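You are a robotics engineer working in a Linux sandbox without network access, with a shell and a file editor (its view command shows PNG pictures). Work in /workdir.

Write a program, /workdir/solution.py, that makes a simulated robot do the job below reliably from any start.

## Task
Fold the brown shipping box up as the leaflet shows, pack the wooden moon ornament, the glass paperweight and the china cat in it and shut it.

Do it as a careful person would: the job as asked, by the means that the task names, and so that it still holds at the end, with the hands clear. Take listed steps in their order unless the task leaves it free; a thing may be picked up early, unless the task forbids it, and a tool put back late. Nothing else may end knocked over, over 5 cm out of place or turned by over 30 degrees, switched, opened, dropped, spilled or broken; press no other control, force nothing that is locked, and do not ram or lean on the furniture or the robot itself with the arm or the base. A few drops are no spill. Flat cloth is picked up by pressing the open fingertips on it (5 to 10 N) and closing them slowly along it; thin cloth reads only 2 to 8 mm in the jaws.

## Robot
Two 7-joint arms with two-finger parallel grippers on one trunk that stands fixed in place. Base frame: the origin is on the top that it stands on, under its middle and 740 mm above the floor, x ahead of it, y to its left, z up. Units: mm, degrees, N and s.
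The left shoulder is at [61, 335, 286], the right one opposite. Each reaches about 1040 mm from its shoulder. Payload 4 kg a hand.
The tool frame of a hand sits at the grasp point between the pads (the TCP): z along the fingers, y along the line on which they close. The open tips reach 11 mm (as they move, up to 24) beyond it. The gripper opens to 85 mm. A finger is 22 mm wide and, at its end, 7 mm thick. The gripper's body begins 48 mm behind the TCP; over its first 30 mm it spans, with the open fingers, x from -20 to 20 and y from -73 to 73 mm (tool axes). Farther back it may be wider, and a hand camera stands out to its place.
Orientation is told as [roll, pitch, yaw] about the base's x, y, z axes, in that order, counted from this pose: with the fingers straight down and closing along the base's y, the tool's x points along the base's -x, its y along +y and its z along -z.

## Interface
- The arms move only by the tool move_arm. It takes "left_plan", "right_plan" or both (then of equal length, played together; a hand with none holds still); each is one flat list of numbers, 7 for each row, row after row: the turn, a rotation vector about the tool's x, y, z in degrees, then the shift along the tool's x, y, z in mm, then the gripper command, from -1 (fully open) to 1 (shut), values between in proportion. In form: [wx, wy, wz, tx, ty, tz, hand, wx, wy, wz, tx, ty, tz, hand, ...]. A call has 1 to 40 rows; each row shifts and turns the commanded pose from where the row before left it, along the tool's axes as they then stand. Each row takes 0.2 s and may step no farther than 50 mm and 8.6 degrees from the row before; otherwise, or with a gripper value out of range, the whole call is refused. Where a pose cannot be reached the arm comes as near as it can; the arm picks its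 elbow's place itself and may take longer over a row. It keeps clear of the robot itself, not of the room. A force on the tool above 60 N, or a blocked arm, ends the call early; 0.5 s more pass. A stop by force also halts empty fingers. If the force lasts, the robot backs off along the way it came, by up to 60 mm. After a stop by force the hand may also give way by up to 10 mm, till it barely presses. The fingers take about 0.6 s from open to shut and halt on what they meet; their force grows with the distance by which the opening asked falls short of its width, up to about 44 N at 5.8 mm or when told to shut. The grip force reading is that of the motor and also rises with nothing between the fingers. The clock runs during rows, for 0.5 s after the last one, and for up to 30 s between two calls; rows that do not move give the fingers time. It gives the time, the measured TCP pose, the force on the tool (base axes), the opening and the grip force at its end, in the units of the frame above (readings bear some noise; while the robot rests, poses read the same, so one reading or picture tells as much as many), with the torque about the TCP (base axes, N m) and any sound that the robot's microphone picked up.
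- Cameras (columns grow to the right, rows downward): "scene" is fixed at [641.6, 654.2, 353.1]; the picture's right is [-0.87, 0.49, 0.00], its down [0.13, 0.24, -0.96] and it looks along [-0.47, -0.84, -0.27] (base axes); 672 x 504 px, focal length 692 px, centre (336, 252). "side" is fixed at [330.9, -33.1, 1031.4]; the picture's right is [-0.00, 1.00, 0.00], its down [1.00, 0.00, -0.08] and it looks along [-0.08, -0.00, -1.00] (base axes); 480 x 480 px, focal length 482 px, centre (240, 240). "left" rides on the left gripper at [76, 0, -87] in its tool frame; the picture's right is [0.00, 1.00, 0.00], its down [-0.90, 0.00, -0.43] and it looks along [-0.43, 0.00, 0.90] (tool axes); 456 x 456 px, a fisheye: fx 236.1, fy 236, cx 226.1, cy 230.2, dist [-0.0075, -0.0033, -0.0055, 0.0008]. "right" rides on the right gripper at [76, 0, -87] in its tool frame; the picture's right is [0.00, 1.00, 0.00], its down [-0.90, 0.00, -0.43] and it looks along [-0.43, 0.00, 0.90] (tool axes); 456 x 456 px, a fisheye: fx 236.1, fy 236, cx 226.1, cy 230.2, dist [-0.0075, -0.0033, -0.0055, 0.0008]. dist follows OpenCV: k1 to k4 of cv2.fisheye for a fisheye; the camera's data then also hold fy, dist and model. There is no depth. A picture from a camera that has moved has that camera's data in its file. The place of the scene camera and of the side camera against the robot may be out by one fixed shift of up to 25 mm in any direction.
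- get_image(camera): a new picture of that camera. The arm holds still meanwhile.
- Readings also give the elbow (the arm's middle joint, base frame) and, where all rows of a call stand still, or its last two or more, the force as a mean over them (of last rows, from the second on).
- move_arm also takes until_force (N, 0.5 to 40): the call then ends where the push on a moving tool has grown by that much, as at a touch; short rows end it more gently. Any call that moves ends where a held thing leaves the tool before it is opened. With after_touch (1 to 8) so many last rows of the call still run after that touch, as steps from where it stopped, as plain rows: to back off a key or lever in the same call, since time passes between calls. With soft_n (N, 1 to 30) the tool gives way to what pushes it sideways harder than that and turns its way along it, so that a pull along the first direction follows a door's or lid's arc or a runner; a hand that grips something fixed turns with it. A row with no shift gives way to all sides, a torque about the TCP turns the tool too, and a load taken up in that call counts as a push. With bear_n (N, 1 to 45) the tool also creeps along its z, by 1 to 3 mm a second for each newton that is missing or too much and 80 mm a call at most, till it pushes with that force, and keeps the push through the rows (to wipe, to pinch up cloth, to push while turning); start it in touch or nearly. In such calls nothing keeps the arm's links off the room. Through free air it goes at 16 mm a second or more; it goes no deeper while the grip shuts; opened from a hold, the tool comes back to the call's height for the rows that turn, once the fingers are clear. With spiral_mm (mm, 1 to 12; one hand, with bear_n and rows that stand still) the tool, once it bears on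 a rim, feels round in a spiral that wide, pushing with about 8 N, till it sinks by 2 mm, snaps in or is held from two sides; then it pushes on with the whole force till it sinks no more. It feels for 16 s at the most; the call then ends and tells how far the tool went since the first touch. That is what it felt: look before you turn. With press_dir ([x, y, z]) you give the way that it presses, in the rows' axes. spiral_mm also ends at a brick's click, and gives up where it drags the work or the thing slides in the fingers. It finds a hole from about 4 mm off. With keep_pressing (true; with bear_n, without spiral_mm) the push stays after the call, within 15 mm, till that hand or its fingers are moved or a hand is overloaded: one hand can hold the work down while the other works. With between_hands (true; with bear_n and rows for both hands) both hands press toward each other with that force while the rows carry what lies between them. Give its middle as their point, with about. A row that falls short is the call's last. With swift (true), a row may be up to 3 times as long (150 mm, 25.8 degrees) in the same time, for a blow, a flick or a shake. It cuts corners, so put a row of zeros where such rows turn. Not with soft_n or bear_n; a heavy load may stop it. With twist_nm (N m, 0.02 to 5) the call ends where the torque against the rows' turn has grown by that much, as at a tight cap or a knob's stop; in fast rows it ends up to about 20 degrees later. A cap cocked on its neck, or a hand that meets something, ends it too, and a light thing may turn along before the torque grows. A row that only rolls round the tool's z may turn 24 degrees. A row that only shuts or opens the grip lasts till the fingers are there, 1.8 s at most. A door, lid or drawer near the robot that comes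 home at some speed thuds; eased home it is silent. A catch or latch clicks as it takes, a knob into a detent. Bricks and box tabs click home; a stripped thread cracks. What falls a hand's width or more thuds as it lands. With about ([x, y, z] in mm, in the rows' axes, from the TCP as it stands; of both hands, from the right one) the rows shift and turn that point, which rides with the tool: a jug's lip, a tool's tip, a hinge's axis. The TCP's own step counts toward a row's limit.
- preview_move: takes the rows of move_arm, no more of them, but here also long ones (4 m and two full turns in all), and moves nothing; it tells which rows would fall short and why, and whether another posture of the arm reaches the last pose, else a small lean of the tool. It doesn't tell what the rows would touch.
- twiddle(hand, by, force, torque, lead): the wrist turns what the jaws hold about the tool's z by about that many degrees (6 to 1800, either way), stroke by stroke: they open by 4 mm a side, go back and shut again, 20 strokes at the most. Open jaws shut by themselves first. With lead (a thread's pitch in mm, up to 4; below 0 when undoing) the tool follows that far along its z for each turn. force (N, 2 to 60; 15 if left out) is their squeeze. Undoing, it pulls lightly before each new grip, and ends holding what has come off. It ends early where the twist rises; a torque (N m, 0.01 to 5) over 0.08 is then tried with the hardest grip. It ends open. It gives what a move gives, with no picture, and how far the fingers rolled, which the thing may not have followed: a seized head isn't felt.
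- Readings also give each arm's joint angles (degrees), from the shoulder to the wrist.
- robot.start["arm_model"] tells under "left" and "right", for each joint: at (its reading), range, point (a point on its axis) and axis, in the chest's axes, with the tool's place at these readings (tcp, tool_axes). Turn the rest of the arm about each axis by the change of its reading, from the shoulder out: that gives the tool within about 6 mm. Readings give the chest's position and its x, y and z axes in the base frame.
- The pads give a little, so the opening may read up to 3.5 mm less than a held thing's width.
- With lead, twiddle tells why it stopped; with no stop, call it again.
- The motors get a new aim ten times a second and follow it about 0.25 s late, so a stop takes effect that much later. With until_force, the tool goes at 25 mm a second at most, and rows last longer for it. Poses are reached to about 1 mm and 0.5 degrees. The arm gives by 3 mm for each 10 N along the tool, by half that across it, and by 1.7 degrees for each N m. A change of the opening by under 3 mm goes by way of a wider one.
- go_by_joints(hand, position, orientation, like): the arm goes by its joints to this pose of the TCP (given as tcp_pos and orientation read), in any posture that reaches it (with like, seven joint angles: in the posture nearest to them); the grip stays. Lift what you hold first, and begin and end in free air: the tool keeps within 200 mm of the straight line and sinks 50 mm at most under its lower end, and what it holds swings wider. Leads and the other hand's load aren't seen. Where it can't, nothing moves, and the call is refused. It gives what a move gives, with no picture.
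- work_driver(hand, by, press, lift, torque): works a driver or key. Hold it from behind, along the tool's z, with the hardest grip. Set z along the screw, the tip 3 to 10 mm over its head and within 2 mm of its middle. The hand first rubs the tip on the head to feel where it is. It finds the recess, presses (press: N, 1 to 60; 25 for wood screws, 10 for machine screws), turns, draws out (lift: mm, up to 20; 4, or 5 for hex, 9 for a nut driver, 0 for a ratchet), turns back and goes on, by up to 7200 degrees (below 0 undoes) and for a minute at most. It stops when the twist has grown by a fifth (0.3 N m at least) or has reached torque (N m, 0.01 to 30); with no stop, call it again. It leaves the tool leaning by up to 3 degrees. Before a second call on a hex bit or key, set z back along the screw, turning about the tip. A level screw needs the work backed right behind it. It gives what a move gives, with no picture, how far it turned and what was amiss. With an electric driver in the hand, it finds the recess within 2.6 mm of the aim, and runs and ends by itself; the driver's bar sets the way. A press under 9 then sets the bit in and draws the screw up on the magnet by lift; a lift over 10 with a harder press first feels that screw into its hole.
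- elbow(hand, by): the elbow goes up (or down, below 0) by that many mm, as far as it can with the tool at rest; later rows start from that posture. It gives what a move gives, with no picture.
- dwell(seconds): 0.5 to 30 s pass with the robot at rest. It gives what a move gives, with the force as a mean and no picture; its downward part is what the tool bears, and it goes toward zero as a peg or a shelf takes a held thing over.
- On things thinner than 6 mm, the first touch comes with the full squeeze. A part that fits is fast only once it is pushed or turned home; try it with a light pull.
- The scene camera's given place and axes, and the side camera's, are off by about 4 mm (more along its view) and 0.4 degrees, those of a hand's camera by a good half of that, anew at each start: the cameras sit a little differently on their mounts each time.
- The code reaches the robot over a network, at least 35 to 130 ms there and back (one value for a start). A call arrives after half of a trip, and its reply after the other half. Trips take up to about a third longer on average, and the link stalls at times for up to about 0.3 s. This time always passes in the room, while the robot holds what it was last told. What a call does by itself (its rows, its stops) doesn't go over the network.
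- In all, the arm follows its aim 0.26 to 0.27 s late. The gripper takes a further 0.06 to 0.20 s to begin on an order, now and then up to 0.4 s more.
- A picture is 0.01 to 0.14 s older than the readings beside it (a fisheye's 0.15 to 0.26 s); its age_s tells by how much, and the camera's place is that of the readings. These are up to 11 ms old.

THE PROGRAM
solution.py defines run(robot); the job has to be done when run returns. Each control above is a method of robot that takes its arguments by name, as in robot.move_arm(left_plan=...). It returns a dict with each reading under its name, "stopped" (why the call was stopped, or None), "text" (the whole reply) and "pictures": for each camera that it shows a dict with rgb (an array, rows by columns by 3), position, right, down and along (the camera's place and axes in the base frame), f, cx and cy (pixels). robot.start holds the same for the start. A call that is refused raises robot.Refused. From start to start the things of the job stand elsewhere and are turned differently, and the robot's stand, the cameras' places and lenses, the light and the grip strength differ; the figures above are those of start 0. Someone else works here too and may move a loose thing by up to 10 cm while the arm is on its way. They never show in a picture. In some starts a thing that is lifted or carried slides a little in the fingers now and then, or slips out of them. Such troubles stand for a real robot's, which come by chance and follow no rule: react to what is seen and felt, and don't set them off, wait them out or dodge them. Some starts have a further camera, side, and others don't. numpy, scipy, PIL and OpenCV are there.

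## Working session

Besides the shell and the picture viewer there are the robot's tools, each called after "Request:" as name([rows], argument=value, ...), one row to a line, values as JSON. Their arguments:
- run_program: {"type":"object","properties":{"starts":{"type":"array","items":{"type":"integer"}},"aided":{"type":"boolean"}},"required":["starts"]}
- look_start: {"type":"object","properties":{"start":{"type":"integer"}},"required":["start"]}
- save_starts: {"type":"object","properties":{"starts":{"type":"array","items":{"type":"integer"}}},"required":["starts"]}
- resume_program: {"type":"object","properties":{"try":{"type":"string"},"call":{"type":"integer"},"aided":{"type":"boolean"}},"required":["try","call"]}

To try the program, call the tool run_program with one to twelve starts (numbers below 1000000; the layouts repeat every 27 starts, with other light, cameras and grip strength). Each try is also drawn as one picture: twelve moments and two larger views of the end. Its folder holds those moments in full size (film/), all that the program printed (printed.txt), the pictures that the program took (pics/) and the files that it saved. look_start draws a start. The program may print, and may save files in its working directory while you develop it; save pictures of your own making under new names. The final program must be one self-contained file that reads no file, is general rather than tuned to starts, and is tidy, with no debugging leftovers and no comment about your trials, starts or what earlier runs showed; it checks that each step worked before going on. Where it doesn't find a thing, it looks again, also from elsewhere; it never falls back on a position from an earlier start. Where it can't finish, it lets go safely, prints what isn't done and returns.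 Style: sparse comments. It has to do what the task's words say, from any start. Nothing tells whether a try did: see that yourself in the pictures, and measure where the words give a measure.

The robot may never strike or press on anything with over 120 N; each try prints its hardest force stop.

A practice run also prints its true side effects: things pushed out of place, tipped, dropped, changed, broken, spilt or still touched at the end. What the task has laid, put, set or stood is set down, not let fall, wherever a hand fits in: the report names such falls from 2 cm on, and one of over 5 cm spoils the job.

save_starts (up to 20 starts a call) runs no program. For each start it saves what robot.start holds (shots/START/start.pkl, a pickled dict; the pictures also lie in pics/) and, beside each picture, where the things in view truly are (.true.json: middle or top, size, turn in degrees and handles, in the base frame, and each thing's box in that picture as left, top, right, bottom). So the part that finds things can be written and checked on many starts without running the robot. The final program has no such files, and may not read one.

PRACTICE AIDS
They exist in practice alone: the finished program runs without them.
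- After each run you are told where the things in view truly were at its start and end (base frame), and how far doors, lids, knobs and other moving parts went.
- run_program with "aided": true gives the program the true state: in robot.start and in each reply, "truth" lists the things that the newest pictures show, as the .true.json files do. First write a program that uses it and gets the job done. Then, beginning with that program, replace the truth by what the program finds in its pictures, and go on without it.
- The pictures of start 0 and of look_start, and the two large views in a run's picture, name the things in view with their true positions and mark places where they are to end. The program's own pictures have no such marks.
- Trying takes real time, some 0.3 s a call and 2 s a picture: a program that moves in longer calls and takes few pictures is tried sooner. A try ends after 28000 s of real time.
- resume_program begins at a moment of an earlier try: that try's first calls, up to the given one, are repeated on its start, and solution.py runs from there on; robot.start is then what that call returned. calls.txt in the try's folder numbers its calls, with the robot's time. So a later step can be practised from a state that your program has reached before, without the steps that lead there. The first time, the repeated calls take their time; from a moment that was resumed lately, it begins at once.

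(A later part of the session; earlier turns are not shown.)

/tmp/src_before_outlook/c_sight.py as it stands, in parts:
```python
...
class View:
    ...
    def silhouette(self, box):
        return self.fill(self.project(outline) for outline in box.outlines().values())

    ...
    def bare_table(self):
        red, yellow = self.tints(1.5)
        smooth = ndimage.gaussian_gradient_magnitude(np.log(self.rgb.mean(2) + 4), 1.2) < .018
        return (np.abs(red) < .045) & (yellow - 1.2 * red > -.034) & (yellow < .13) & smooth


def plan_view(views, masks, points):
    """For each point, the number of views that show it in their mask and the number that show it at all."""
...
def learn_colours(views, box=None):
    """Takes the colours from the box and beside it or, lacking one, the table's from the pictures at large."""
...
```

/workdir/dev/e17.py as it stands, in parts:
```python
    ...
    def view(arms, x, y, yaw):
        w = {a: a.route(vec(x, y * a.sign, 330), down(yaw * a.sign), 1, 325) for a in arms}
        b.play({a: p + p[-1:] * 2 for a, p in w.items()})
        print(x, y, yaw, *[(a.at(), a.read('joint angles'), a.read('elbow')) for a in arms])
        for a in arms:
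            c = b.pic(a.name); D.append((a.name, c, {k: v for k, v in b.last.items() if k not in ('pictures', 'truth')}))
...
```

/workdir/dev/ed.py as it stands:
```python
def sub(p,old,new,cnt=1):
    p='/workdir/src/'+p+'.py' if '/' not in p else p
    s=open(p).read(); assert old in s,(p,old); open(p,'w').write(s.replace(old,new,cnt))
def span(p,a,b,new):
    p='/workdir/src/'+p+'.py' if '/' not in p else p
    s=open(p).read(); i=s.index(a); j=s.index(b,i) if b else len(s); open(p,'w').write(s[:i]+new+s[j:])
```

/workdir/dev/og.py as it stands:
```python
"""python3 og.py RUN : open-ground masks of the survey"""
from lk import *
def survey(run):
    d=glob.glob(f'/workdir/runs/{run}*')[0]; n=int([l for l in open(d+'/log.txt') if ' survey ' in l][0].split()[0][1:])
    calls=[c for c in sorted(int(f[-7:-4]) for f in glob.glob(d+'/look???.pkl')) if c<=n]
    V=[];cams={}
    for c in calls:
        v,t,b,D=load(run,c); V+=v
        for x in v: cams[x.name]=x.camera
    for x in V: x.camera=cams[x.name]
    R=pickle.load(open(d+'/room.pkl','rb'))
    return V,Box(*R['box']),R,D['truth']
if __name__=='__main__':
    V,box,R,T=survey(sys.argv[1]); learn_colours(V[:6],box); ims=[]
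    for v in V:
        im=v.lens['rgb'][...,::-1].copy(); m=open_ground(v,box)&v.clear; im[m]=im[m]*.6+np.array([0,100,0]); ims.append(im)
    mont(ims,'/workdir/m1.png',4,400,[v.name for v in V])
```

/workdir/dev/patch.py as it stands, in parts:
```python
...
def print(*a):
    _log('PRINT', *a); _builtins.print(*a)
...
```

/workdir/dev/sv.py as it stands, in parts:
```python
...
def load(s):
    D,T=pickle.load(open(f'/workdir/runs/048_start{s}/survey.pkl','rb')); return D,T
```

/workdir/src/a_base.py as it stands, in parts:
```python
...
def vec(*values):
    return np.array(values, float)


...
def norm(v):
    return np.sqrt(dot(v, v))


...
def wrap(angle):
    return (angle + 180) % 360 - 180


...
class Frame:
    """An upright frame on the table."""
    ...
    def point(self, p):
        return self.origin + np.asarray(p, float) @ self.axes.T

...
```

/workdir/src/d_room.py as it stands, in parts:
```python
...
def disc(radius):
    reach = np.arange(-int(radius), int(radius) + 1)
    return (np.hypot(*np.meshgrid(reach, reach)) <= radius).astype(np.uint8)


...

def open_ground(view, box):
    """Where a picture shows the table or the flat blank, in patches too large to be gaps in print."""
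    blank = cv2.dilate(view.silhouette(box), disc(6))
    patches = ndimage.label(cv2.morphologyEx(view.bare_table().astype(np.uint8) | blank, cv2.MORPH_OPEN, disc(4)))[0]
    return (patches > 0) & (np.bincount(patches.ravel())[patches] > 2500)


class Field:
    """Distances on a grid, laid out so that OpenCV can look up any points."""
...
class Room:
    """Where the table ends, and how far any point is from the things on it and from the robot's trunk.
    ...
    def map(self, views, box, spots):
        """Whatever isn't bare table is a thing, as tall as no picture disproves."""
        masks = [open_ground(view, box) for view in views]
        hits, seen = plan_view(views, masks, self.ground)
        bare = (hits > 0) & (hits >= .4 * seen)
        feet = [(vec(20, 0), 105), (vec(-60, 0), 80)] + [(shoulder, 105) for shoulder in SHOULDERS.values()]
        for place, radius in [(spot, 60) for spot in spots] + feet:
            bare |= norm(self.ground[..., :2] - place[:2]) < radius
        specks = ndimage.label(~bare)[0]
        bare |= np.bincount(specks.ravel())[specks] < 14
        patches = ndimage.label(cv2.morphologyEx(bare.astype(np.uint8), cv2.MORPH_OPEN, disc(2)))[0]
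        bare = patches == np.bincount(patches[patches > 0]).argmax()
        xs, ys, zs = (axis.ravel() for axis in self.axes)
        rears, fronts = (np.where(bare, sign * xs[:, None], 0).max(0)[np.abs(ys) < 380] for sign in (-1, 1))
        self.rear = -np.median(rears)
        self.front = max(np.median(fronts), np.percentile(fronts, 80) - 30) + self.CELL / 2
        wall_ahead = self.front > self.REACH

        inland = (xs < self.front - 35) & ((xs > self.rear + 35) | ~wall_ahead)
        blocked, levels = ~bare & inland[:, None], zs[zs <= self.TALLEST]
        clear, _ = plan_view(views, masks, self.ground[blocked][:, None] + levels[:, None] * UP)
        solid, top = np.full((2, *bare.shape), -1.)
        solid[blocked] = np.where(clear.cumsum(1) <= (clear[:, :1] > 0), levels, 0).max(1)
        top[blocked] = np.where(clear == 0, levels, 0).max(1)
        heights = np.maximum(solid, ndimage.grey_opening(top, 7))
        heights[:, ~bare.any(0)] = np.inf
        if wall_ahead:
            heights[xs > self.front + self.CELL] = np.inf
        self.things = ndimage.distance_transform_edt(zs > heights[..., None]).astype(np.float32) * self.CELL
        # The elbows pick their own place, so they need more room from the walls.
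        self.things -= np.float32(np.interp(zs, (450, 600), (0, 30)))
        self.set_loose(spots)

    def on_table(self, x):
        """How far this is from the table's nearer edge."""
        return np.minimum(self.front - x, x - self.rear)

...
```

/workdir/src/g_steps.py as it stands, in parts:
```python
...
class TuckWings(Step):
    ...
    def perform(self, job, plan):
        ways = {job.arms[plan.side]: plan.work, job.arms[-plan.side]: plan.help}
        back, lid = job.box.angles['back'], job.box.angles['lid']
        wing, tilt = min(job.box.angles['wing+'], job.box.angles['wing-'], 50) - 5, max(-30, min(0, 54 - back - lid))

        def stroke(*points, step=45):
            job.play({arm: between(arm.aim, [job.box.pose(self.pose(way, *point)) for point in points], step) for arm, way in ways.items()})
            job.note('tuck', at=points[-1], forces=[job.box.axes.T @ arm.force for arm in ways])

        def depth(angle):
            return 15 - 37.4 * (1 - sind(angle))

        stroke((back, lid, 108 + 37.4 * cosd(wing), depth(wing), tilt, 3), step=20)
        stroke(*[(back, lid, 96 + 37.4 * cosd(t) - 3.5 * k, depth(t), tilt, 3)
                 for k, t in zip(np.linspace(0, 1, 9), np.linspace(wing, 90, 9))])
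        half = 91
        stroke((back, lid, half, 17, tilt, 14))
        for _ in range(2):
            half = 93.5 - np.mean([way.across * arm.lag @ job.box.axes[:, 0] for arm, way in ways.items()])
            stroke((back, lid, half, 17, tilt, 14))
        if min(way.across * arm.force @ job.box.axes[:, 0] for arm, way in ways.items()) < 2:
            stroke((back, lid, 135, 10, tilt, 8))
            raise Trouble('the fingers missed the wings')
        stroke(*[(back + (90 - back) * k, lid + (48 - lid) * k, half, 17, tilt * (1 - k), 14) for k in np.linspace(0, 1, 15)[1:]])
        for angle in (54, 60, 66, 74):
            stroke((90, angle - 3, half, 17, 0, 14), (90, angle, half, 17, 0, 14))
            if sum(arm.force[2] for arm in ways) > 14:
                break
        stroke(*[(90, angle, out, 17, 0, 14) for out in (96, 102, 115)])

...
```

View /workdir/m1.png

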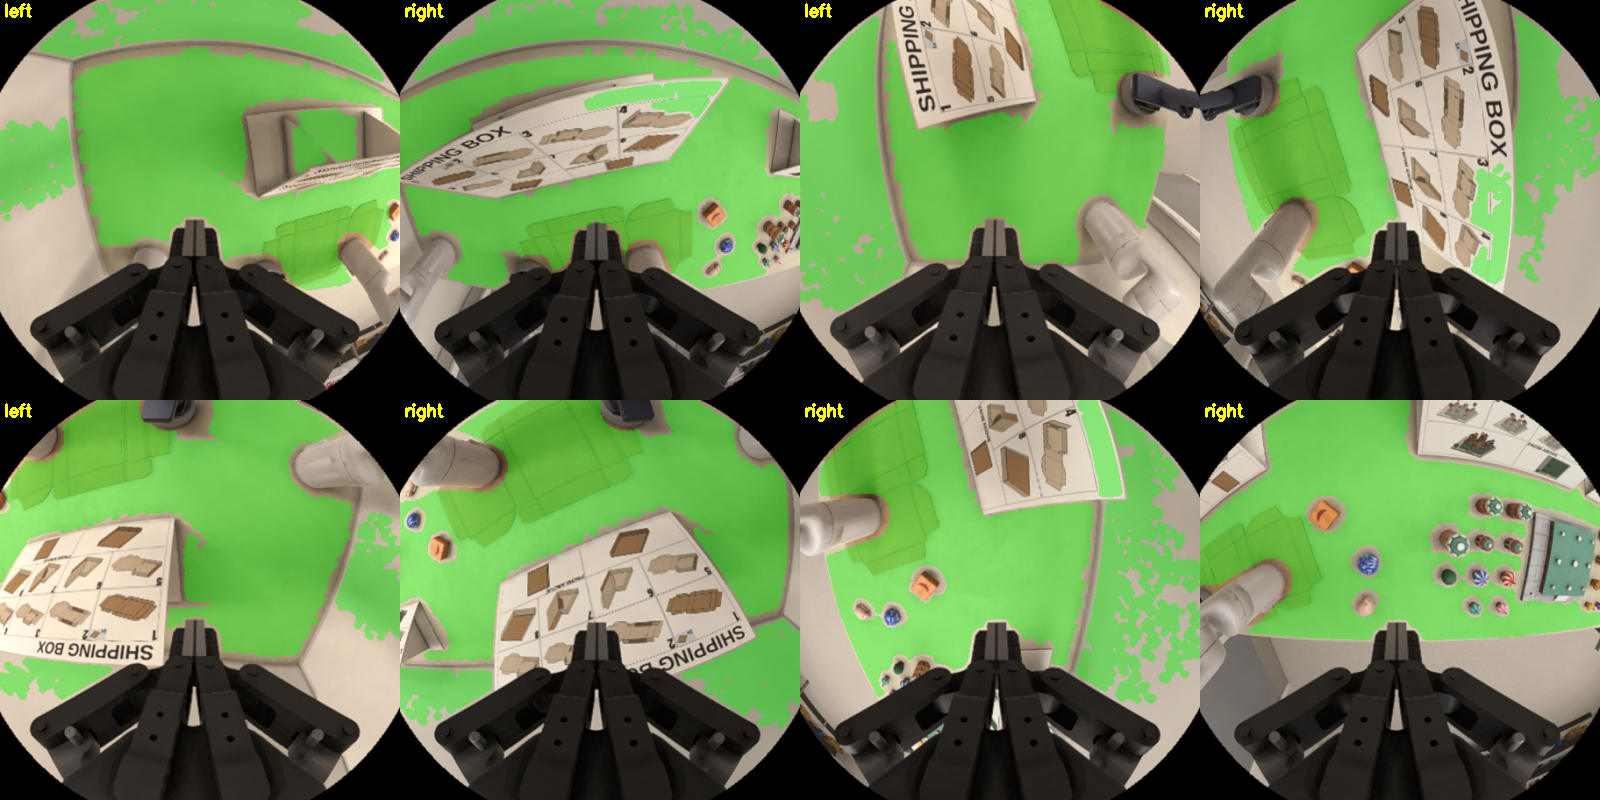

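```bash
cd /workdir/dev && cat sv.py | head -30; ls -d ../runs/*/room.pkl | sed 's/.*runs.//; s/.room.pkl//' | tr '\n' ' '; python3 - <<'E'
import json,glob
for s in range(27):
    T={}
    for f in glob.glob(f'/workdir/shots/{s}/pics/*.true.json'):
        d=json.load(open(f)); 
        for t in (d['things'] if isinstance(d,dict) else d): 
            if len(t.get('size',()))>2 and t['size'][2]>100: T[t['name'],tuple(t.get('centre',()))]=t
    print(s,[(t['name'],t['centre'][:2],t['size'],t['yaw']) for t in T.values() if 'shipping' not in t['name']])
E
```

```text
import pickle, numpy as np, cv2, glob
SS=[29,35,50,43,48,46,38,33,37,40]
def load(s):
    D,T=pickle.load(open(f'/workdir/runs/048_start{s}/survey.pkl','rb')); return D,T
049_start40 049_start48 050_start40 050_start48 051_start48 052_start17 052_start48 054_start48 055_start48 056_start48 057_start48 058_start17 059_start17 060_start17 061_start48 062_start48 063_start48 064_start48 065_start29 065_start43 065_start46 065_start48 068_start54 068_start56 068_start57 068_start62 068_start70 068_start77 069_start57 069_start62 069_start71 069_start74 069_start75 069_start77 070_start55 070_start59 070_start62 070_start73 070_start74 070_start77 073_start58 073_start59 073_start60 073_start62 073_start73 073_start77 074_start58 075_start58 075_start61 075_start63 075_start64 075_start65 075_start66 075_start67 075_start73 075_start77 0 []
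1 []
2 []
3 [('leaflet', [432.0, 49.0], [420.0, 193.0, 265.0], -78.0), ('leaflet', [474.0, -660.0], [420.0, 193.0, 265.0], -90.0)]
4 []
5 [('leaflet', [461.0, -280.0], [420.0, 193.0, 265.0], -102.0), ('leaflet', [474.0, -960.0], [420.0, 193.0, 265.0], -90.0)]
6 [('leaflet', [503.0, 151.0], [420.0, 193.0, 265.0], -94.0)]
7 [('leaflet', [400.0, -163.0], [420.0, 193.0, 265.0], -93.0), ('leaflet', [474.0, -960.0], [420.0, 193.0, 265.0], -90.0)]
8 [('leaflet', [376.0, 149.0], [420.0, 193.0, 265.0], -100.0), ('leaflet', [424.0, -610.0], [420.0, 193.0, 265.0], -90.0)]
9 []
10 [('leaflet', [389.0, -129.0], [420.0, 193.0, 265.0], -77.0), ('leaflet', [424.0, -910.0], [420.0, 193.0, 265.0], -90.0)]
11 []
12 [('leaflet', [391.0, -297.0], [420.0, 193.0, 265.0], -94.0), ('leaflet', [424.0, -960.0], [420.0, 193.0, 265.0], -90.0)]
13 []
14 []
15 [('leaflet', [474.0, -660.0], [420.0, 193.0, 265.0], -90.0), ('leaflet', [497.0, 61.0], [420.0, 193.0, 265.0], -98.0)]
16 [('leaflet', [494.0, -15.0], [420.0, 193.0, 265.0], -87.0), ('leaflet', [474.0, -660.0], [420.0, 193.0, 265.0], -90.0)]
17 []
18 [('leaflet', [467.0, -196.0], [420.0, 193.0, 265.0], -97.0)]
19 [('leaflet', [403.0, -212.0], [420.0, 193.0, 265.0], -93.0)]
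20 [('leaflet', [432.0, 99.0], [420.0, 193.0, 265.0], -80.0), ('leaflet', [474.0, -660.0], [420.0, 193.0, 265.0], -90.0)]
21 []
22 [('leaflet', [502.0, 45.0], [420.0, 193.0, 265.0], -86.0), ('leaflet', [474.0, -660.0], [420.0, 193.0, 265.0], -90.0)]
23 [('leaflet', [359.0, 133.0], [420.0, 193.0, 265.0], -87.0), ('leaflet', [424.0, -610.0], [420.0, 193.0, 265.0], -90.0)]
24 [('leaflet', [410.0, -208.0], [420.0, 193.0, 265.0], -90.0)]
25 []
26 []
```

```bash
cd /workdir/dev && cat > me.py <<'E'
"""python3 me.py : how well the map covers the true things"""
from og import *
def surveys():
    seen={}
    for d in sorted(glob.glob('/workdir/runs/*/room.pkl')):
        r=d.split('/')[-2]; s=int(r.split('start')[1])
        if int(r[:3])>=65 and glob.glob(d[:-8]+'look009.pkl'): seen[s]=r
    return seen
def all_truth(run):
    T={}
    d=glob.glob(f'/workdir/runs/{run}*')[0]
    for f in sorted(glob.glob(d+'/look0[0-3]?.pkl')):
        for n,t in pickle.load(open(f,'rb'))['truth'].items():
            if len(t.get('size',()))==3 and 'shipping' not in n and not any(w in n for w in('moon','paperweight','cat')): T[n,round(t['centre'][1]/100) if n=='leaflet' else 0]=t
    return list(T.values())
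def surface(t):
    F=Frame(*t['centre'][:2],t['yaw'])
    if t['name']=='leaflet': return F.point([(u,-96.5+z/1.8,z) for u in range(-210,211,30) for z in (5,60,120,180,230,262)])
    return F.point([(0,0,t['centre'][2]+t['size'][2]/2)])
if __name__=='__main__':
  for s,r in surveys().items():
    V,box,R,T=survey(r); learn_colours(V[:6],box); room=Room(); room.map(V,box,[vec(*p[:2],0) for p in R['ornaments'] if p]); out=[]
    things=Field(room.things,room.ground[0,0],room.CELL); small=[]
    for t in all_truth(r):
        P=surface(t); P=P[(np.abs(P[:,1])<850)&(P[:,0]>-240)]
        if len(P): (out if t['name']=='leaflet' else small).append(round(float(things(P[None]).max())))
    near=room.things[25:85,50:150,:28]<=0
    print(s,s%27,'leaflets',out,'small',max(small,default=0),'filled',int(near.sum()),'front',room.front,'rear',room.rear,flush=True)
E
python3 me.py
```

```text
29 2 leaflets [] small 0 filled 12349 front 275.0 rear -150.0
43 16 leaflets [24, 0] small 0 filled 21438 front 575.0 rear -70.0
46 19 leaflets [23] small 0 filled 30739 front 615.0 rear -70.0
48 21 leaflets [] small 0 filled 12132 front 395.0 rear -130.0
54 0 leaflets [20] small 5 filled 5783 front 415.0 rear -60.0
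56 2 leaflets [] small 0 filled 12214 front 265.0 rear -140.0
57 3 leaflets [7, 0] small 2 filled 23604 front 595.0 rear -70.0
62 8 leaflets [17, 0] small 0 filled 26174 front 575.0 rear -130.0
70 16 leaflets [24, 0] small 0 filled 21335 front 575.0 rear -70.0
77 23 leaflets [64, 0] small 0 filled 35072 front 545.0 rear -130.0
71 17 leaflets [] small 0 filled 5940 front 425.0 rear -130.0
74 20 leaflets [19, 0] small 0 filled 22782 front 595.0 rear -100.0
75 21 leaflets [] small 0 filled 12555 front 395.0 rear -130.0
55 1 leaflets [] small 3 filled 114 front 375.0 rear -120.0
59 5 leaflets [13] small 0 filled 33821 front 615.0 rear -70.0
73 19 leaflets [21] small 0 filled 31225 front 615.0 rear -70.0
64 10 leaflets [71] small 0 filled 21860 front 565.0 rear -120.0
```

```bash
cd /workdir/dev && cat ed.py && cat > e.py <<'E'
from ed import *
sub('d_room','''def open_ground(view, box):
    """Where a picture shows the table or the flat blank, in patches too large to be gaps in print."""
    blank = cv2.dilate(view.silhouette(box), disc(6))
    patches = ndimage.label(cv2.morphologyEx(view.bare_table().astype(np.uint8) | blank, cv2.MORPH_OPEN, disc(4)))[0]
    return (patches > 0) & (np.bincount(patches.ravel())[patches] > 2500)
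''','''def open_ground(view, box):
    """Where a picture shows the table or the flat blank, the size of that patch. Small ones may be gaps in print."""
    blank = cv2.dilate(view.silhouette(box), disc(6))
    patches = ndimage.label(cv2.morphologyEx(view.bare_table().astype(np.uint8) | blank, cv2.MORPH_OPEN, disc(4)))[0]
    return (patches > 0) * np.bincount(patches.ravel())[patches]
''')
sub('d_room','''        masks = [open_ground(view, box) for view in views]
        hits, seen = plan_view(views, masks, self.ground)
''','''        sizes = [open_ground(view, box) for view in views]
        hits, seen = plan_view(views, [size > 2500 for size in sizes], self.ground)
''')
sub('d_room','''plan_view(views, masks, self.ground[blocked]''','''plan_view(views, [size > 12000 for size in sizes], self.ground[blocked]''')
E
python3 e.py; sed -i 's/m=open_ground(v,box)&v.clear/m=(open_ground(v,box)>12000)\&v.clear/' og.py; python3 me.py
```

```text
def sub(p,old,new,cnt=1):
    p='/workdir/src/'+p+'.py' if '/' not in p else p
    s=open(p).read(); assert old in s,(p,old); open(p,'w').write(s.replace(old,new,cnt))
def span(p,a,b,new):
    p='/workdir/src/'+p+'.py' if '/' not in p else p
    s=open(p).read(); i=s.index(a); j=s.index(b,i) if b else len(s); open(p,'w').write(s[:i]+new+s[j:])
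29 2 leaflets [] small 0 filled 12349 front 275.0 rear -150.0
43 16 leaflets [24, 0] small 0 filled 21553 front 575.0 rear -70.0
46 19 leaflets [23] small 0 filled 30952 front 615.0 rear -70.0
48 21 leaflets [] small 0 filled 12132 front 395.0 rear -130.0
54 0 leaflets [20] small 5 filled 5783 front 415.0 rear -60.0
56 2 leaflets [] small 0 filled 12214 front 265.0 rear -140.0
57 3 leaflets [7, 0] small 2 filled 23649 front 595.0 rear -70.0
62 8 leaflets [17, 0] small 0 filled 28587 front 575.0 rear -130.0
70 16 leaflets [24, 0] small 0 filled 21335 front 575.0 rear -70.0
77 23 leaflets [64, 0] small 0 filled 36153 front 545.0 rear -130.0
71 17 leaflets [] small 0 filled 6009 front 425.0 rear -130.0
74 20 leaflets [10, 0] small 0 filled 23470 front 595.0 rear -100.0
75 21 leaflets [] small 0 filled 12555 front 395.0 rear -130.0
55 1 leaflets [] small 3 filled 114 front 375.0 rear -120.0
59 5 leaflets [5] small 0 filled 34090 front 615.0 rear -70.0
73 19 leaflets [21] small 0 filled 31290 front 615.0 rear -70.0
64 10 leaflets [18] small 0 filled 25531 front 565.0 rear -120.0
```

```bash
cd /workdir/dev && cat > lf.py <<'E'
"""python3 lf.py RUN... : the map's heights over the leaflet, in the leaflet's frame"""
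from me import *
for run in sys.argv[1:]:
    V,box,R,T=survey(run); learn_colours(V[:6],box); room=Room(); room.map(V,box,[vec(*p[:2],0) for p in R['ornaments'] if p])
    zs=np.arange(0.,700,10); h=np.where((room.things<=0)&(zs<450),zs,-1).max(2)
    t=min((t for t in all_truth(run) if t['name']=='leaflet'),key=lambda t:abs(t['centre'][1])); F=Frame(*t['centre'][:2],t['yaw']); print(run,t['centre'],t['size'],t['yaw'],'front',R['front'])
    for v in range(-100,121,20):
        P=F.point([(u,v,0) for u in range(-250,251,20)]); i=np.clip(np.rint((P[:,0]+250)/10).astype(int),0,94); j=np.rint((P[:,1]+1000)/10).astype(int)
        print('%5d'%v,' '.join('%3d'%x for x in h[i,j]))
E
python3 lf.py 075_start77 075_start64 068_start70; python3 og.py 075_start77
```

```text
075_start77 [359.0, 133.0, 133.0] [420.0, 193.0, 265.0] -87.0 front 545.0
 -100  -1  -1   0  10  10   0  -1  -1  -1  20  10  10  10   0   0   0   0   0   0  20  10  10  10   0  -1  -1
  -80   0   0  40  50  50  50  40  40  30  60  60  60  50  50  50  40  40  60  50  60  50  50  80  30  -1  -1
  -60   0  40  70  80  90  90  90  80  80 150 150 100 100 100  90  90 120  90  80 100 140 140 110  70  -1  -1
  -40  30  70 110 120 140 120 150 150 150 150 150 150 150 140 140 150 140 130 130 190 170 150 120 100  -1  -1
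  -20  70 110 140 160 170 180 180 170 170 200 190 190 190 180 200 180 180 180 200 190 180 170 140 130  -1  -1
    0 110 150 180 190 210 220 230 220 220 240 240 240 230 240 230 230 250 250 220 210 190 180 180 160  -1  -1
   20  50 110 160 230 240 250 270 270 260 270 270 270 270 270 270 270 260 240 230 240 230 210 160 100  -1  -1
   40   0 110 160 180 190 270 270 270 270 270 270 270 270 270 270 270 270 270 270 200 190 170 160 150  -1  -1
   60   0   0  10  70 120 180 230 270 270 270 270 270 270 270 270 270 250 220 220 140 110 110 110 110  -1  -1
   80   0   0  10  70 120 180 230 270 270 270 270 270 270 270 270 260 220 200 170 140 100  70  40  40  -1  -1
  100   0   0   0   0   0  20  90  90  90   0   0   0   0   0   0  20  40  80 110   0   0   0   0  -1  -1  -1
  120   0   0   0   0   0   0   0   0   0   0   0   0   0   0   0   0   0   0   0   0   0   0   0  -1  -1  -1
075_start64 [389.0, -129.0, 133.0] [420.0, 193.0, 265.0] -77.0 front 565.0
 -100  -1  -1  -1   0  -1   0   0  20   0  10   0   0   0   0  10  -1  20   0   0   0  10   0  -1  -1  -1  -1
  -80  -1  10  30  40  30  40  50  50  40  40  30  30  40  30  50  50  60  50  50  40  30  30  20  30   0  -1
  -60   0  50  70  80  70  90  70  80  80  60  80  70  80  70  80  80  90  80  80  70  60 120  70  70   0   0
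  -40  -1   0 100 120 110 120 120 120 110 110 120 110 110 120 120 110 200 180 170 190 180 180 140 120   0   0
  -20  -1   0 140 150 150 160 140 140 150 140 160 150 240 240 270 250 260 250 240 260 230 200 170 140   0   0
    0  -1  -1 100 190 190 200 190 180 190 180 260 270 270 270 270 270 270 270 270 270 260 250 210 190   0   0
   20  -1  -1 180 230 230 220 230 220 230 220 260 270 270 270 270 270 270 270 270 270 270 270 240 210  -1  -1
   40  -1  -1 180 270 270 260 270 260 270 260 270 270 270 270 270 270 270 270 270 270 270 270 270 180  -1  -1
   60  -1  -1 100 270 250 270 230 270 230 270 250 260 250 260 260 260 260 250 270 240 240 180 180 180  -1  -1
   80  -1  -1  70 120  90  90 110 140 170 200 200 220 230 180 230 140 200 160 160  70 120  70  20  20  -1  -1
  100  -1  -1   0  70  60  90  70 100 100 120 100 100 120  90  90  60  60   0  30  70  70  70  -1  -1  -1  -1
  120  -1  -1  -1   0   0  30   0  10   0   0  10   0  10   0   0   0   0  -1  -1  -1  -1  -1  -1  -1  -1  -1
068_start70 [494.0, -15.0, 133.0] [420.0, 193.0, 265.0] -87.0 front 575.0
 -100  -1  -1  -1  -1  10  30  50  70  40  20  30   0   0   0  60  60  60  50  50  50   0  30  10  10  -1  -1
  -80  -1  20  40  50  90 100 120 140 150 140 140 150 140 140 180 260 260 260 250 230 230  60  50  50  -1  -1
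  -60  -1  30  70  90 270 270 270 270 270 270 220 240 230 220 270 270 270 270 270 270 270 210 210  80  -1  -1
  -40  -1  70 110 220 270 270 270 270 270 270 260 270 270 250 270 270 270 270 270 270 270 270 270 110   0  -1
  -20  20  80 270 270 270 270 270 270 270 270 270 270 270 270 270 270 270 270 270 270 270 270 270 130   0  -1
    0  30   0 270 270 270 270 270 270 270 270 270 270 270 270 270 270 270 270 270 270 270 270 270 270   0   0
   20   0   0 270 270 270 270 270 270 270 270 270 270 270 270 270 270 270 270 270 270 270 270 270 270   0   0
   40   0   0 270 270 270 270 270 270 270 270 270 270 270 270  -1  -1  -1  -1  -1  -1  -1  -1  -1  -1  -1  -1
   60  -1  -1  -1  -1  -1  -1  -1  -1  -1  -1  -1  -1  -1  -1  -1  -1  -1  -1  -1  -1  -1  -1  -1  -1  -1  -1
   80  -1  -1  -1  -1  -1  -1  -1  -1  -1  -1  -1  -1  -1  -1  -1  -1  -1  -1  -1  -1  -1  -1  -1  -1 440 440
  100  -1  -1  -1  -1  -1 440 440 440 440 440 440 440 440 440 440 440 440 440 440 440 440 440 440 440 440 440
  120 440 440 440 440 440 440 440 440 440 440 440 440 440 440 440 440 440 440 440 440 440 440 440 440 440 440
```

View /workdir/m1.png

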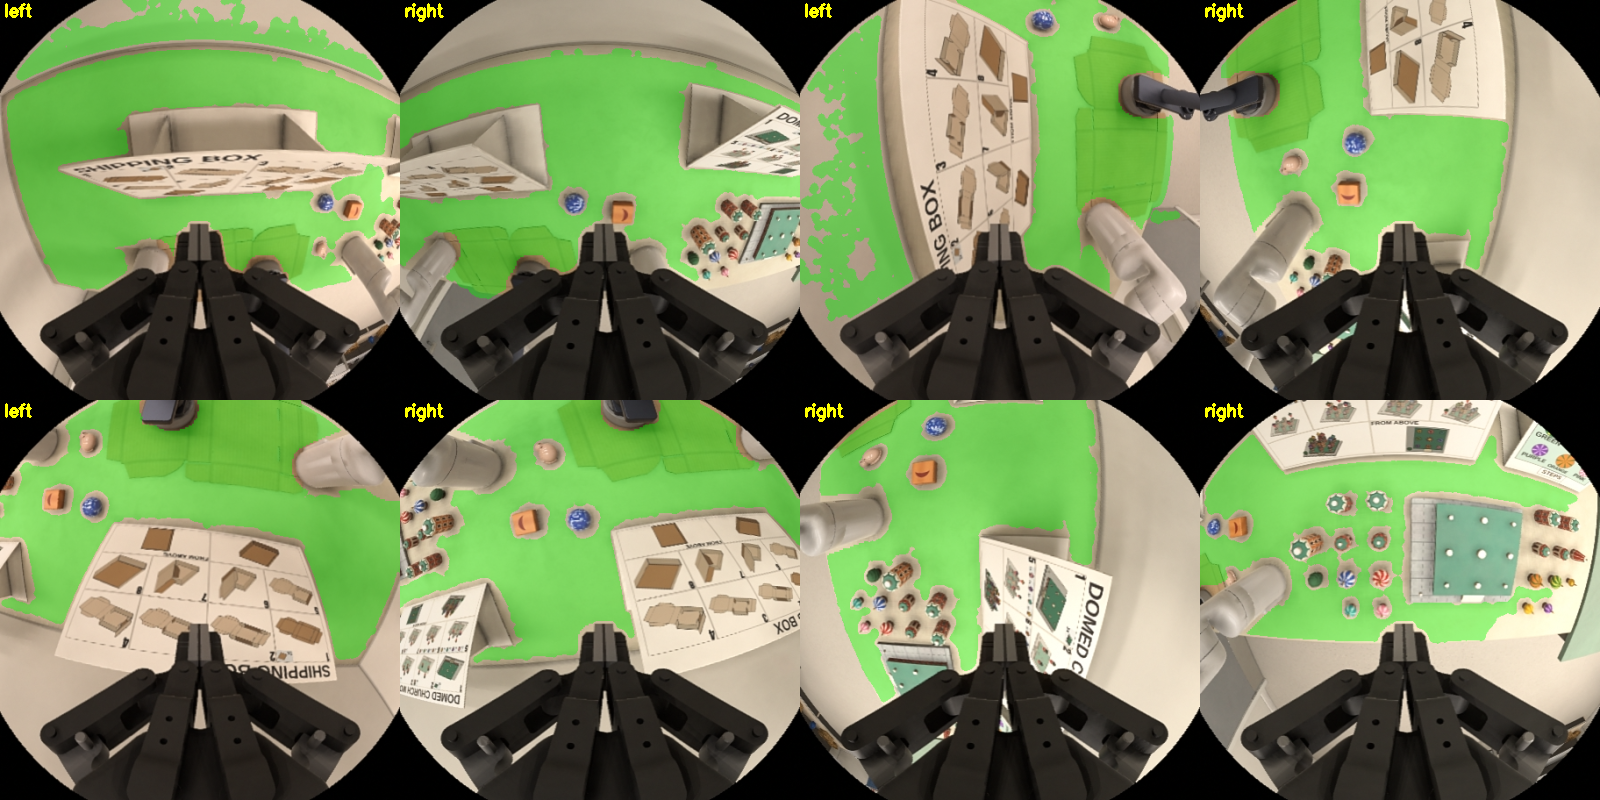

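```bash
cd /workdir/dev && cat > e.py <<'E'
from ed import *
sub('d_room','''        heights = np.maximum(solid, ndimage.grey_opening(top, 7))
''','''        heights = np.maximum(solid, ndimage.grey_opening(top, 7))
        # A leaflet's thin top overhangs its stand and hardly shows edge-on.
        heights = np.where(ndimage.maximum_filter(heights, 5) > 140, top, heights)
        heights = np.maximum(heights, ndimage.maximum_filter(np.where(heights > 210, heights + 10, -1), 3))
''')
E
python3 e.py; python3 me.py; python3 lf.py 075_start77 075_start64 068_start70
```

```text
29 2 leaflets [] small 0 filled 13328 front 275.0 rear -150.0
43 16 leaflets [14, 0] small 0 filled 27044 front 575.0 rear -70.0
46 19 leaflets [6] small 0 filled 37368 front 615.0 rear -70.0
48 21 leaflets [] small 0 filled 13668 front 395.0 rear -130.0
54 0 leaflets [10] small 2 filled 9449 front 415.0 rear -60.0
56 2 leaflets [] small 0 filled 13275 front 265.0 rear -140.0
57 3 leaflets [5, 0] small 2 filled 29430 front 595.0 rear -70.0
62 8 leaflets [8, 0] small 0 filled 37085 front 575.0 rear -130.0
70 16 leaflets [14, 0] small 0 filled 27166 front 575.0 rear -70.0
77 23 leaflets [8, 0] small 0 filled 45253 front 545.0 rear -130.0
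71 17 leaflets [] small 0 filled 8792 front 425.0 rear -130.0
74 20 leaflets [7, 0] small 0 filled 29843 front 595.0 rear -100.0
75 21 leaflets [] small 0 filled 14092 front 395.0 rear -130.0
55 1 leaflets [] small 3 filled 690 front 375.0 rear -120.0
59 5 leaflets [3] small 0 filled 40141 front 615.0 rear -70.0
73 19 leaflets [6] small 0 filled 38278 front 615.0 rear -70.0
64 10 leaflets [5] small 0 filled 31933 front 565.0 rear -120.0
075_start77 [359.0, 133.0, 133.0] [420.0, 193.0, 265.0] -87.0 front 545.0
 -100  -1  -1   0  10  10   0  -1  -1  -1  20  10  10  10   0   0   0   0   0   0  20  10  10  10   0  -1  -1
  -80   0   0  40  50  50  50  40  40  30 230  60  60  50  50  50  40  40  60  50 280  50  50  80  30  -1  -1
  -60   0  40  70  80  90  90 280 280 280 280 280 280 100 100  90  90 120  90 280 280 280 140 110  70  -1  -1
  -40  30  70 110 120 140 120 280 280 280 280 280 150 150 140 140 150 140 130 280 280 170 150 120 100  -1  -1
  -20  70 110 140 160 170 180 280 280 280 280 280 190 190 230 230 180 240 250 250 270 260 240 140 130  -1  -1
    0 110 150 180 230 240 250 260 260 250 270 270 270 280 280 260 280 270 280 280 280 280 280 280 280  -1  -1
   20 140 230 250 260 270 280 280 280 280 280 280 280 280 280 280 280 280 280 280 270 280 280 280 280  -1  -1
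   40 240 260 280 280 280 280 280 280 280 280 280 280 280 280 280 280 280 280 280 280 280 280 280 280  -1  -1
   60   0   0 280 280 280 280 280 280 280 280 280 280 280 280 280 280 280 280 280 280 280 280 280 280 280  -1
   80   0   0  10  70 140 240 280 280 280 280 280 280 280 280 280 280 260 230 170 140 100 280 280 280 280  -1
  100   0   0   0   0   0  20 280 280 280   0 260 260 260 260 260 260 260  80 110   0   0   0   0  -1  -1  -1
  120   0   0   0   0   0   0   0   0   0   0   0   0   0   0   0   0   0   0   0   0   0   0   0  -1  -1  -1
075_start64 [389.0, -129.0, 133.0] [420.0, 193.0, 265.0] -77.0 front 565.0
 -100  -1  -1  -1   0  -1   0   0  20   0  10   0   0   0   0  10  -1  20   0   0   0  10   0  -1  -1  -1  -1
  -80  -1  10  30  40  30  40  50  50  40  40  30  30  40  30  50  50  60  50  50  40  30 280 280  30   0  -1
  -60   0  50  70  80  70 270  70  80  80  60  80  70  80  70  80  80  90  80  80  70  60 280 280  70   0   0
  -40  -1   0 100 120 110 280 280 120 110 110 120 110 110 120 260 230 250 230 170 240 230 180 140 120   0   0
  -20  -1   0 140 150 150 160 140 140 150 140 280 280 280 280 280 280 280 280 280 280 270 250 170 140   0   0
    0  -1  -1 100 190 190 230 190 180 230 180 280 280 280 280 280 280 280 280 280 280 280 280 250 230   0   0
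   20  -1  -1 240 260 260 250 260 260 260 280 280 280 280 280 280 280 280 280 280 280 280 280 280 260  -1  -1
   40  -1 240 280 280 280 280 280 280 280 280 280 280 280 280 280 280 280 280 280 280 280 280 280 280 250  -1
   60  -1  -1 280 280 280 280 280 280 280 280 280 280 280 280 280 280 280 280 280 280 280 280 280 280 230  -1
   80  -1 280 280 280 280 280 110 140 170 230 260 260 260 250 280 250 260 230 280 270 270 270 260 260  -1  -1
  100  -1  -1 280 280 270  90  70 100 100 120 100 100 120 270  90 260 280 280 280 270 250 250  -1  -1  -1  -1
  120  -1  -1  -1   0   0  30   0  10   0   0  10   0  10 270 270   0 270  -1  -1  -1  -1  -1  -1  -1  -1  -1
068_start70 [494.0, -15.0, 133.0] [420.0, 193.0, 265.0] -87.0 front 575.0
 -100  -1  -1  -1  -1  10  30  50 280 280  70  30   0   0   0  60  80  60  80  70 280 260  30  10  10  -1  -1
  -80  -1  20  40  50 280 280 260 280 280 140 160 230 230 140 280 280 280 280 280 280 280 230  50  50  -1  -1
  -60  -1  30  70 270 280 280 280 280 280 280 260 270 270 280 280 280 280 280 280 280 280 280 280  80  -1  -1
  -40  -1 280 280 280 280 280 280 280 280 280 280 280 280 280 280 280 280 280 280 280 280 280 280 250   0  -1
  -20 260 280 280 280 280 280 280 280 280 280 280 280 280 280 280 280 280 280 280 280 280 280 280 280   0  -1
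    0 260 280 280 280 280 280 280 280 280 280 280 280 280 280 280 280 280 280 280 280 280 280 280 280 280 280
   20   0 280 280 280 280 280 280 280 280 280 280 280 280 280 280 280 280 280 280 280 280 280 280 280 280 280
   40   0 280 280 280 280 280 280 280 280 280 280 280 280 280 280 280 280 280 280 280 280 280 280 280  -1  -1
   60  -1 280 280 280  -1  -1  -1  -1  -1  -1  -1  -1  -1  -1  -1  -1  -1  -1  -1  -1  -1  -1  -1  -1  -1  -1
   80  -1  -1  -1  -1  -1  -1  -1  -1  -1  -1  -1  -1  -1  -1  -1  -1  -1  -1  -1  -1  -1  -1  -1  -1 440 440
  100  -1  -1  -1  -1  -1 440 440 440 440 440 440 440 440 440 440 440 440 440 440 440 440 440 440 440 440 440
  120 440 440 440 440 440 440 440 440 440 440 440 440 440 440 440 440 440 440 440 440 440 440 440 440 440 440
```

```bash
cd /workdir/dev && cat > e.py <<'E'
from ed import *
sub('d_room','''        # A leaflet's thin top overhangs its stand and hardly shows edge-on.
        heights = np.where(ndimage.maximum_filter(heights, 5) > 140, top, heights)
        heights = np.maximum(heights, ndimage.maximum_filter(np.where(heights > 210, heights + 10, -1), 3))
''','''        for _ in range(2):
            self.fit_leaflet(heights)
''')
sub('d_room','''    def on_table(self, x):''','''    def fit_leaflet(self, heights):
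        """Puts a leaflet's true slope where the heights look most like one, as its thin top hardly shows."""
        def slope(points, margin):
            across, back = np.abs(points[..., 1]), points[..., 0]
            return np.where((across < 210 + margin) & (-margin < back) & (back < 190), np.minimum(1.8 * (back + margin), self.TALLEST), -1)

        half, best = 26, (.6, None)
        patch = self.ground[:2 * half + 1, :2 * half + 1] - self.ground[half, half]
        layers = np.float32(np.dstack([np.pad(np.where(heights >= z, 1, -1) * self.unfitted, half) for z in (0, 60, 120)]))
        for yaw in range(0, 360, 2):
            local = Frame(0, 0, yaw).local(patch)
            inside, near = slope(local, 0), (slope(local, 40) >= 0) & (local[..., 0] < 120)
            pattern = np.float32(np.dstack([np.where(inside >= z, 1, -1) * near * weight for z, weight in ((0, 2), (60, 1), (120, 1))]))
            match = cv2.matchTemplate(layers, pattern, cv2.TM_CCORR) / np.abs(pattern).sum()
            if match.max() > best[0]:
                best = match.max(), Frame(*self.ground.reshape(-1, 3)[match.argmax(), :2], yaw)
        self.fits = getattr(self, 'fits', []) + [best]
        if best[1]:
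            fitted = slope(best[1].local(self.ground), 6)
            heights[fitted >= 0] = fitted[fitted >= 0]
            self.unfitted &= fitted < 0

    def on_table(self, x):''')
sub('d_room','''        for _ in range(2):
            self.fit_leaflet''','''        self.unfitted = np.ones(bare.shape, bool)
        for _ in range(2):
            self.fit_leaflet''')
E
python3 e.py; cat >> me.py <<'E'
    for m,F in room.fits:
        if F:
            c=F.point([96.5,0,0]); t=min((t for t in all_truth(r) if t['name']=='leaflet'),key=lambda t:norm(vec(*t['centre'][:2],0)-c),default=None)
            print('      %.2f'%m,c[:2].round(),F.yaw,t and (Frame(*t['centre'][:2],t['yaw']+90).local(c)[:2].round(),wrap(F.yaw-t['yaw']-90)))
E
time python3 me.py
```

```text
29 2 leaflets [] small 0 filled 12188 front 275.0 rear -150.0
      0.66 [-176.  280.] 174 None
      0.66 [  27. -486.] 262 None
43 16 leaflets [5, 0] small 0 filled 21985 front 575.0 rear -70.0
      0.76 [466. -27.] 8 (array([-29., -10.]), 5.0)
      0.66 [170. 776.] 90 (array([-282.,  807.]), 87.0)
46 19 leaflets [9] small 0 filled 30442 front 615.0 rear -70.0
      0.82 [ 386. -197.] 356 (array([-18.,  14.]), -1.0)
      0.66 [363. 496.] 94 (array([-77., 705.]), 97.0)
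48 21 leaflets [] small 0 filled 12210 front 395.0 rear -130.0
      0.67 [-136.  287.] 176 None
      0.65 [ 284. -643.] 188 None
54 0 leaflets [20] small 6 filled 6994 front 415.0 rear -60.0
      0.71 [216. 553.] 166 (array([-340.,  -43.]), -14.0)
      0.65 [ 170. -936.] 270 (array([-294., 1446.]), 90.0)
56 2 leaflets [] small 0 filled 12159 front 265.0 rear -140.0
      0.67 [  17. -486.] 262 None
      0.66 [-176.  277.] 176 None
57 3 leaflets [4, 0] small 2 filled 22405 front 595.0 rear -70.0
      0.84 [414.  50.] 12 (array([-17.,   5.]), 0.0)
      0.66 [343. 786.] 94 (array([ 66., 740.]), 82.0)
62 8 leaflets [5, 0] small 0 filled 29189 front 575.0 rear -130.0
      0.87 [366. 147.] 352 (array([-10.,  -4.]), 2.0)
      0.67 [ 396. -580.] 0 (array([-28.,  30.]), 0.0)
70 16 leaflets [14, 0] small 13 filled 21289 front 575.0 rear -70.0
      0.77 [466.   0.] 0 (array([-27.,  16.]), -3.0)
      0.67 [  99. -647.] 316 (array([-375.,   13.]), -44.0)
77 23 leaflets [5, 0] small 0 filled 36660 front 545.0 rear -130.0
      0.87 [346. 127.] 4 (array([-13.,  -6.]), 1.0)
      0.68 [ 396. -587.] 356 (array([-28.,  23.]), -4.0)
71 17 leaflets [] small 0 filled 6300 front 425.0 rear -130.0
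      0.66 [-86. 317.] 188 None
      0.65 [ 314. -683.] 188 None
74 20 leaflets [6, 0] small 0 filled 21833 front 595.0 rear -100.0
      0.84 [415.  87.] 10 (array([-19.,  -9.]), 0.0)
      0.66 [ 446. -630.] 0 (array([-28.,  30.]), 0.0)
75 21 leaflets [] small 0 filled 12573 front 395.0 rear -130.0
      0.67 [-126.  290.] 174 None
      0.65 [ 284. -633.] 188 None
55 1 leaflets [] small 14 filled 114 front 375.0 rear -120.0
      0.68 [184. 773.] 178 None
      0.63 [ 130. -786.] 270 None
59 5 leaflets [3] small 0 filled 31811 front 615.0 rear -70.0
      0.74 [ 444. -253.] 346 (array([-23.,  22.]), -2.0)
      0.66 [504. 643.] 172 (array([-150.,  912.]), -176.0)
73 19 leaflets [6] small 0 filled 30829 front 615.0 rear -70.0
      0.82 [ 386. -197.] 356 (array([-18.,  14.]), -1.0)
      0.66 [363. 496.] 94 (array([-77., 705.]), 97.0)
64 10 leaflets [18] small 0 filled 26477 front 565.0 rear -120.0
      0.87 [ 374. -110.] 12 (array([-10.,  22.]), -1.0)
      0.65 [454. 683.] 172 (array([247., 777.]), 159.0)
real	1m33.119s
user	1m32.235s
sys	0m1.260s
```

```bash
cd /workdir/dev && cat > e.py <<'E'
from ed import *
span('d_room','    def fit_leaflet(','    def on_table(','')
sub('d_room','''        self.unfitted = np.ones(bare.shape, bool)
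        for _ in range(2):
            self.fit_leaflet(heights)
''','''        # A leaflet's thin top overhangs its stand at both ends and hardly shows edge-on.
        ridge = ndimage.maximum_filter(np.where(heights > 235, heights, -1), (3, 21))
        heights = np.where(ndimage.maximum_filter(heights, 3) > 145, np.maximum(heights, ridge), heights)
''')
E
python3 e.py; head -n -4 me.py > /tmp/me.py; cp /tmp/me.py me.py; python3 me.py;  python3 lf.py 075_start77 075_start64 073_start62
```

```text
29 2 leaflets [] small 0 filled 13244 front 275.0 rear -150.0
43 16 leaflets [14, 0] small 0 filled 25376 front 575.0 rear -70.0
46 19 leaflets [6] small 0 filled 35897 front 615.0 rear -70.0
48 21 leaflets [] small 0 filled 13472 front 395.0 rear -130.0
54 0 leaflets [10] small 5 filled 7013 front 415.0 rear -60.0
56 2 leaflets [] small 0 filled 13135 front 265.0 rear -140.0
57 3 leaflets [5, 0] small 2 filled 28589 front 595.0 rear -70.0
62 8 leaflets [7, 0] small 0 filled 34034 front 575.0 rear -130.0
70 16 leaflets [14, 0] small 0 filled 25404 front 575.0 rear -70.0
77 23 leaflets [9, 0] small 0 filled 41704 front 545.0 rear -130.0
71 17 leaflets [] small 0 filled 8068 front 425.0 rear -130.0
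74 20 leaflets [6, 0] small 0 filled 28303 front 595.0 rear -100.0
75 21 leaflets [] small 0 filled 13896 front 395.0 rear -130.0
55 1 leaflets [] small 3 filled 334 front 375.0 rear -120.0
59 5 leaflets [3] small 0 filled 39200 front 615.0 rear -70.0
73 19 leaflets [4] small 0 filled 36421 front 615.0 rear -70.0
64 10 leaflets [5] small 0 filled 30110 front 565.0 rear -120.0
075_start77 [359.0, 133.0, 133.0] [420.0, 193.0, 265.0] -87.0 front 545.0
 -100  -1  -1   0  10  10   0  -1  -1  -1  20  10  10  10   0   0   0   0   0   0  20  10  10  10   0  -1  -1
  -80   0   0  40  50  50  50  40  40  30  60  60  60  50  50  50  40  40  60  50  60  50  50  80  30  -1  -1
  -60   0  40  70  80  90  90  90  80  80 150 150 100 100 100  90  90 120  90  80 100 140 140 110  70  -1  -1
  -40  30  70 110 120 140 120 150 150 150 150 150 150 150 140 140 150 140 130 130 190 170 150 120 100  -1  -1
  -20  70 110 140 160 170 180 180 170 170 200 190 190 190 240 240 240 240 240 240 250 250 250 250 240  -1  -1
    0 110 250 250 250 250 250 250 250 250 270 270 270 270 270 270 270 270 270 260 270 270 260 250 160  -1  -1
   20  50 270 270 270 270 270 270 270 270 270 270 270 270 270 270 270 270 270 270 270 270 270 270 270  -1  -1
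   40   0 270 270 270 270 270 270 270 270 270 270 270 270 270 270 270 270 270 270 270 270 270 270 270  -1  -1
   60   0   0 270 270 270 270 270 270 270 270 270 270 270 270 270 270 270 270 270 270 270 250 110 110  -1  -1
   80   0   0  10  70 270 270 270 270 270 270 270 270 270 270 270 270 270 270 270 270 100  70  40  40  -1  -1
  100   0   0   0   0 270 270 270 270 270 250 250 250 250 250 250 250 250 250 250   0   0   0   0  -1  -1  -1
  120   0   0   0   0   0   0   0   0   0   0   0   0   0   0   0   0   0   0   0   0   0   0   0  -1  -1  -1
075_start64 [389.0, -129.0, 133.0] [420.0, 193.0, 265.0] -77.0 front 565.0
 -100  -1  -1  -1   0  -1   0   0  20   0  10   0   0   0   0  10  -1  20   0   0   0  10   0  -1  -1  -1  -1
  -80  -1  10  30  40  30  40  50  50  40  40  30  30  40  30  50  50  60  50  50  40  30  30  20  30   0  -1
  -60   0  50  70  80  70  90  70  80  80  60  80  70  80  70  80  80  90  80 240 240  60 120  70  70   0   0
  -40  -1   0 100 120 110 120 120 120 110 110 120 110 110 120 240 240 270 270 270 270 260 270 270 270   0   0
  -20  -1   0 140 150 150 160 140 140 150 140 240 240 270 270 270 270 270 270 270 270 270 270 270 270   0   0
    0  -1  -1 100 190 190 200 240 240 270 270 270 270 270 270 270 270 270 270 270 270 270 270 270 270   0   0
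   20  -1  -1 180 250 250 260 270 270 270 270 270 270 270 270 270 270 270 270 270 270 270 270 270 270  -1  -1
   40  -1  -1 270 270 270 270 270 270 270 270 270 270 270 270 270 270 270 270 270 270 270 270 270 270 270  -1
   60  -1  -1 270 270 270 270 270 270 270 270 270 270 270 270 270 270 270 270 270 270 270 240 240 240  -1  -1
   80  -1  -1 270 270 270 270 270 270 270 270 270 270 270 270 270 270 270 240 240  70 120  70  20  20  -1  -1
  100  -1  -1   0  70  60  90  70 250 240 250 240 250 250 240 240  60  60   0  30  70  70  70  -1  -1  -1  -1
  120  -1  -1  -1   0   0  30   0  10   0   0  10   0  10   0   0   0   0  -1  -1  -1  -1  -1  -1  -1  -1  -1
073_start62 [376.0, 149.0, 133.0] [420.0, 193.0, 265.0] -100.0 front 575.0
 -100  -1  -1   0  10  20   0  30   0   0   0  10  20   0  10   0   0  10   0  10   0   0   0  -1  -1  -1  -1
  -80  -1   0  30  40  50  40  50  60  40  80  80  40  50  60  40  40  40  50  60  40  40  50  30  30  -1  -1
  -60   0  30  60  80 110  80  80  80  80  90 110  80  80  90 100 100  70  70 100  90  80  90  70  60  -1  -1
  -40  40  80 100 250 250 240 240 250 110 130 130 130 140 110 110 120 130 110 120 110 130 140 110 110  -1  -1
  -20  60 100 270 270 270 270 270 270 270 270 250 250 250 160 170 170 150 170 180 150 160 170 150 140  -1  -1
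    0  90 270 270 270 270 270 270 270 270 270 270 270 270 270 270 270 250 250 250 200 190 190 170 150  -1  -1
   20 270 270 270 270 270 270 270 270 270 270 270 270 270 270 270 270 270 270 270 260 260 260 210 200  -1  -1
   40 270 270 270 270 270 270 270 270 270 270 270 270 270 270 270 270 270 270 270 270 270 270 270 270  -1  -1
   60   0   0 270 270 270 270 270 270 270 270 270 270 270 270 270 270 270 270 270 270 270 270 270 270  -1  -1
   80   0   0  10  70 130 140 140 270 270 270 270 270 270 270 270 270 270 270 270 270 110  70  40  10  -1  -1
  100   0   0   0   0  30  30   0  50  50   0  50  10   0  30   0   0  70  20   0  50   0  50  20  -1  -1  -1
  120  -1   0   0   0   0   0   0   0   0   0  -1  -1  -1   0   0   0   0   0   0   0   0   0  -1  -1  -1  -1
```

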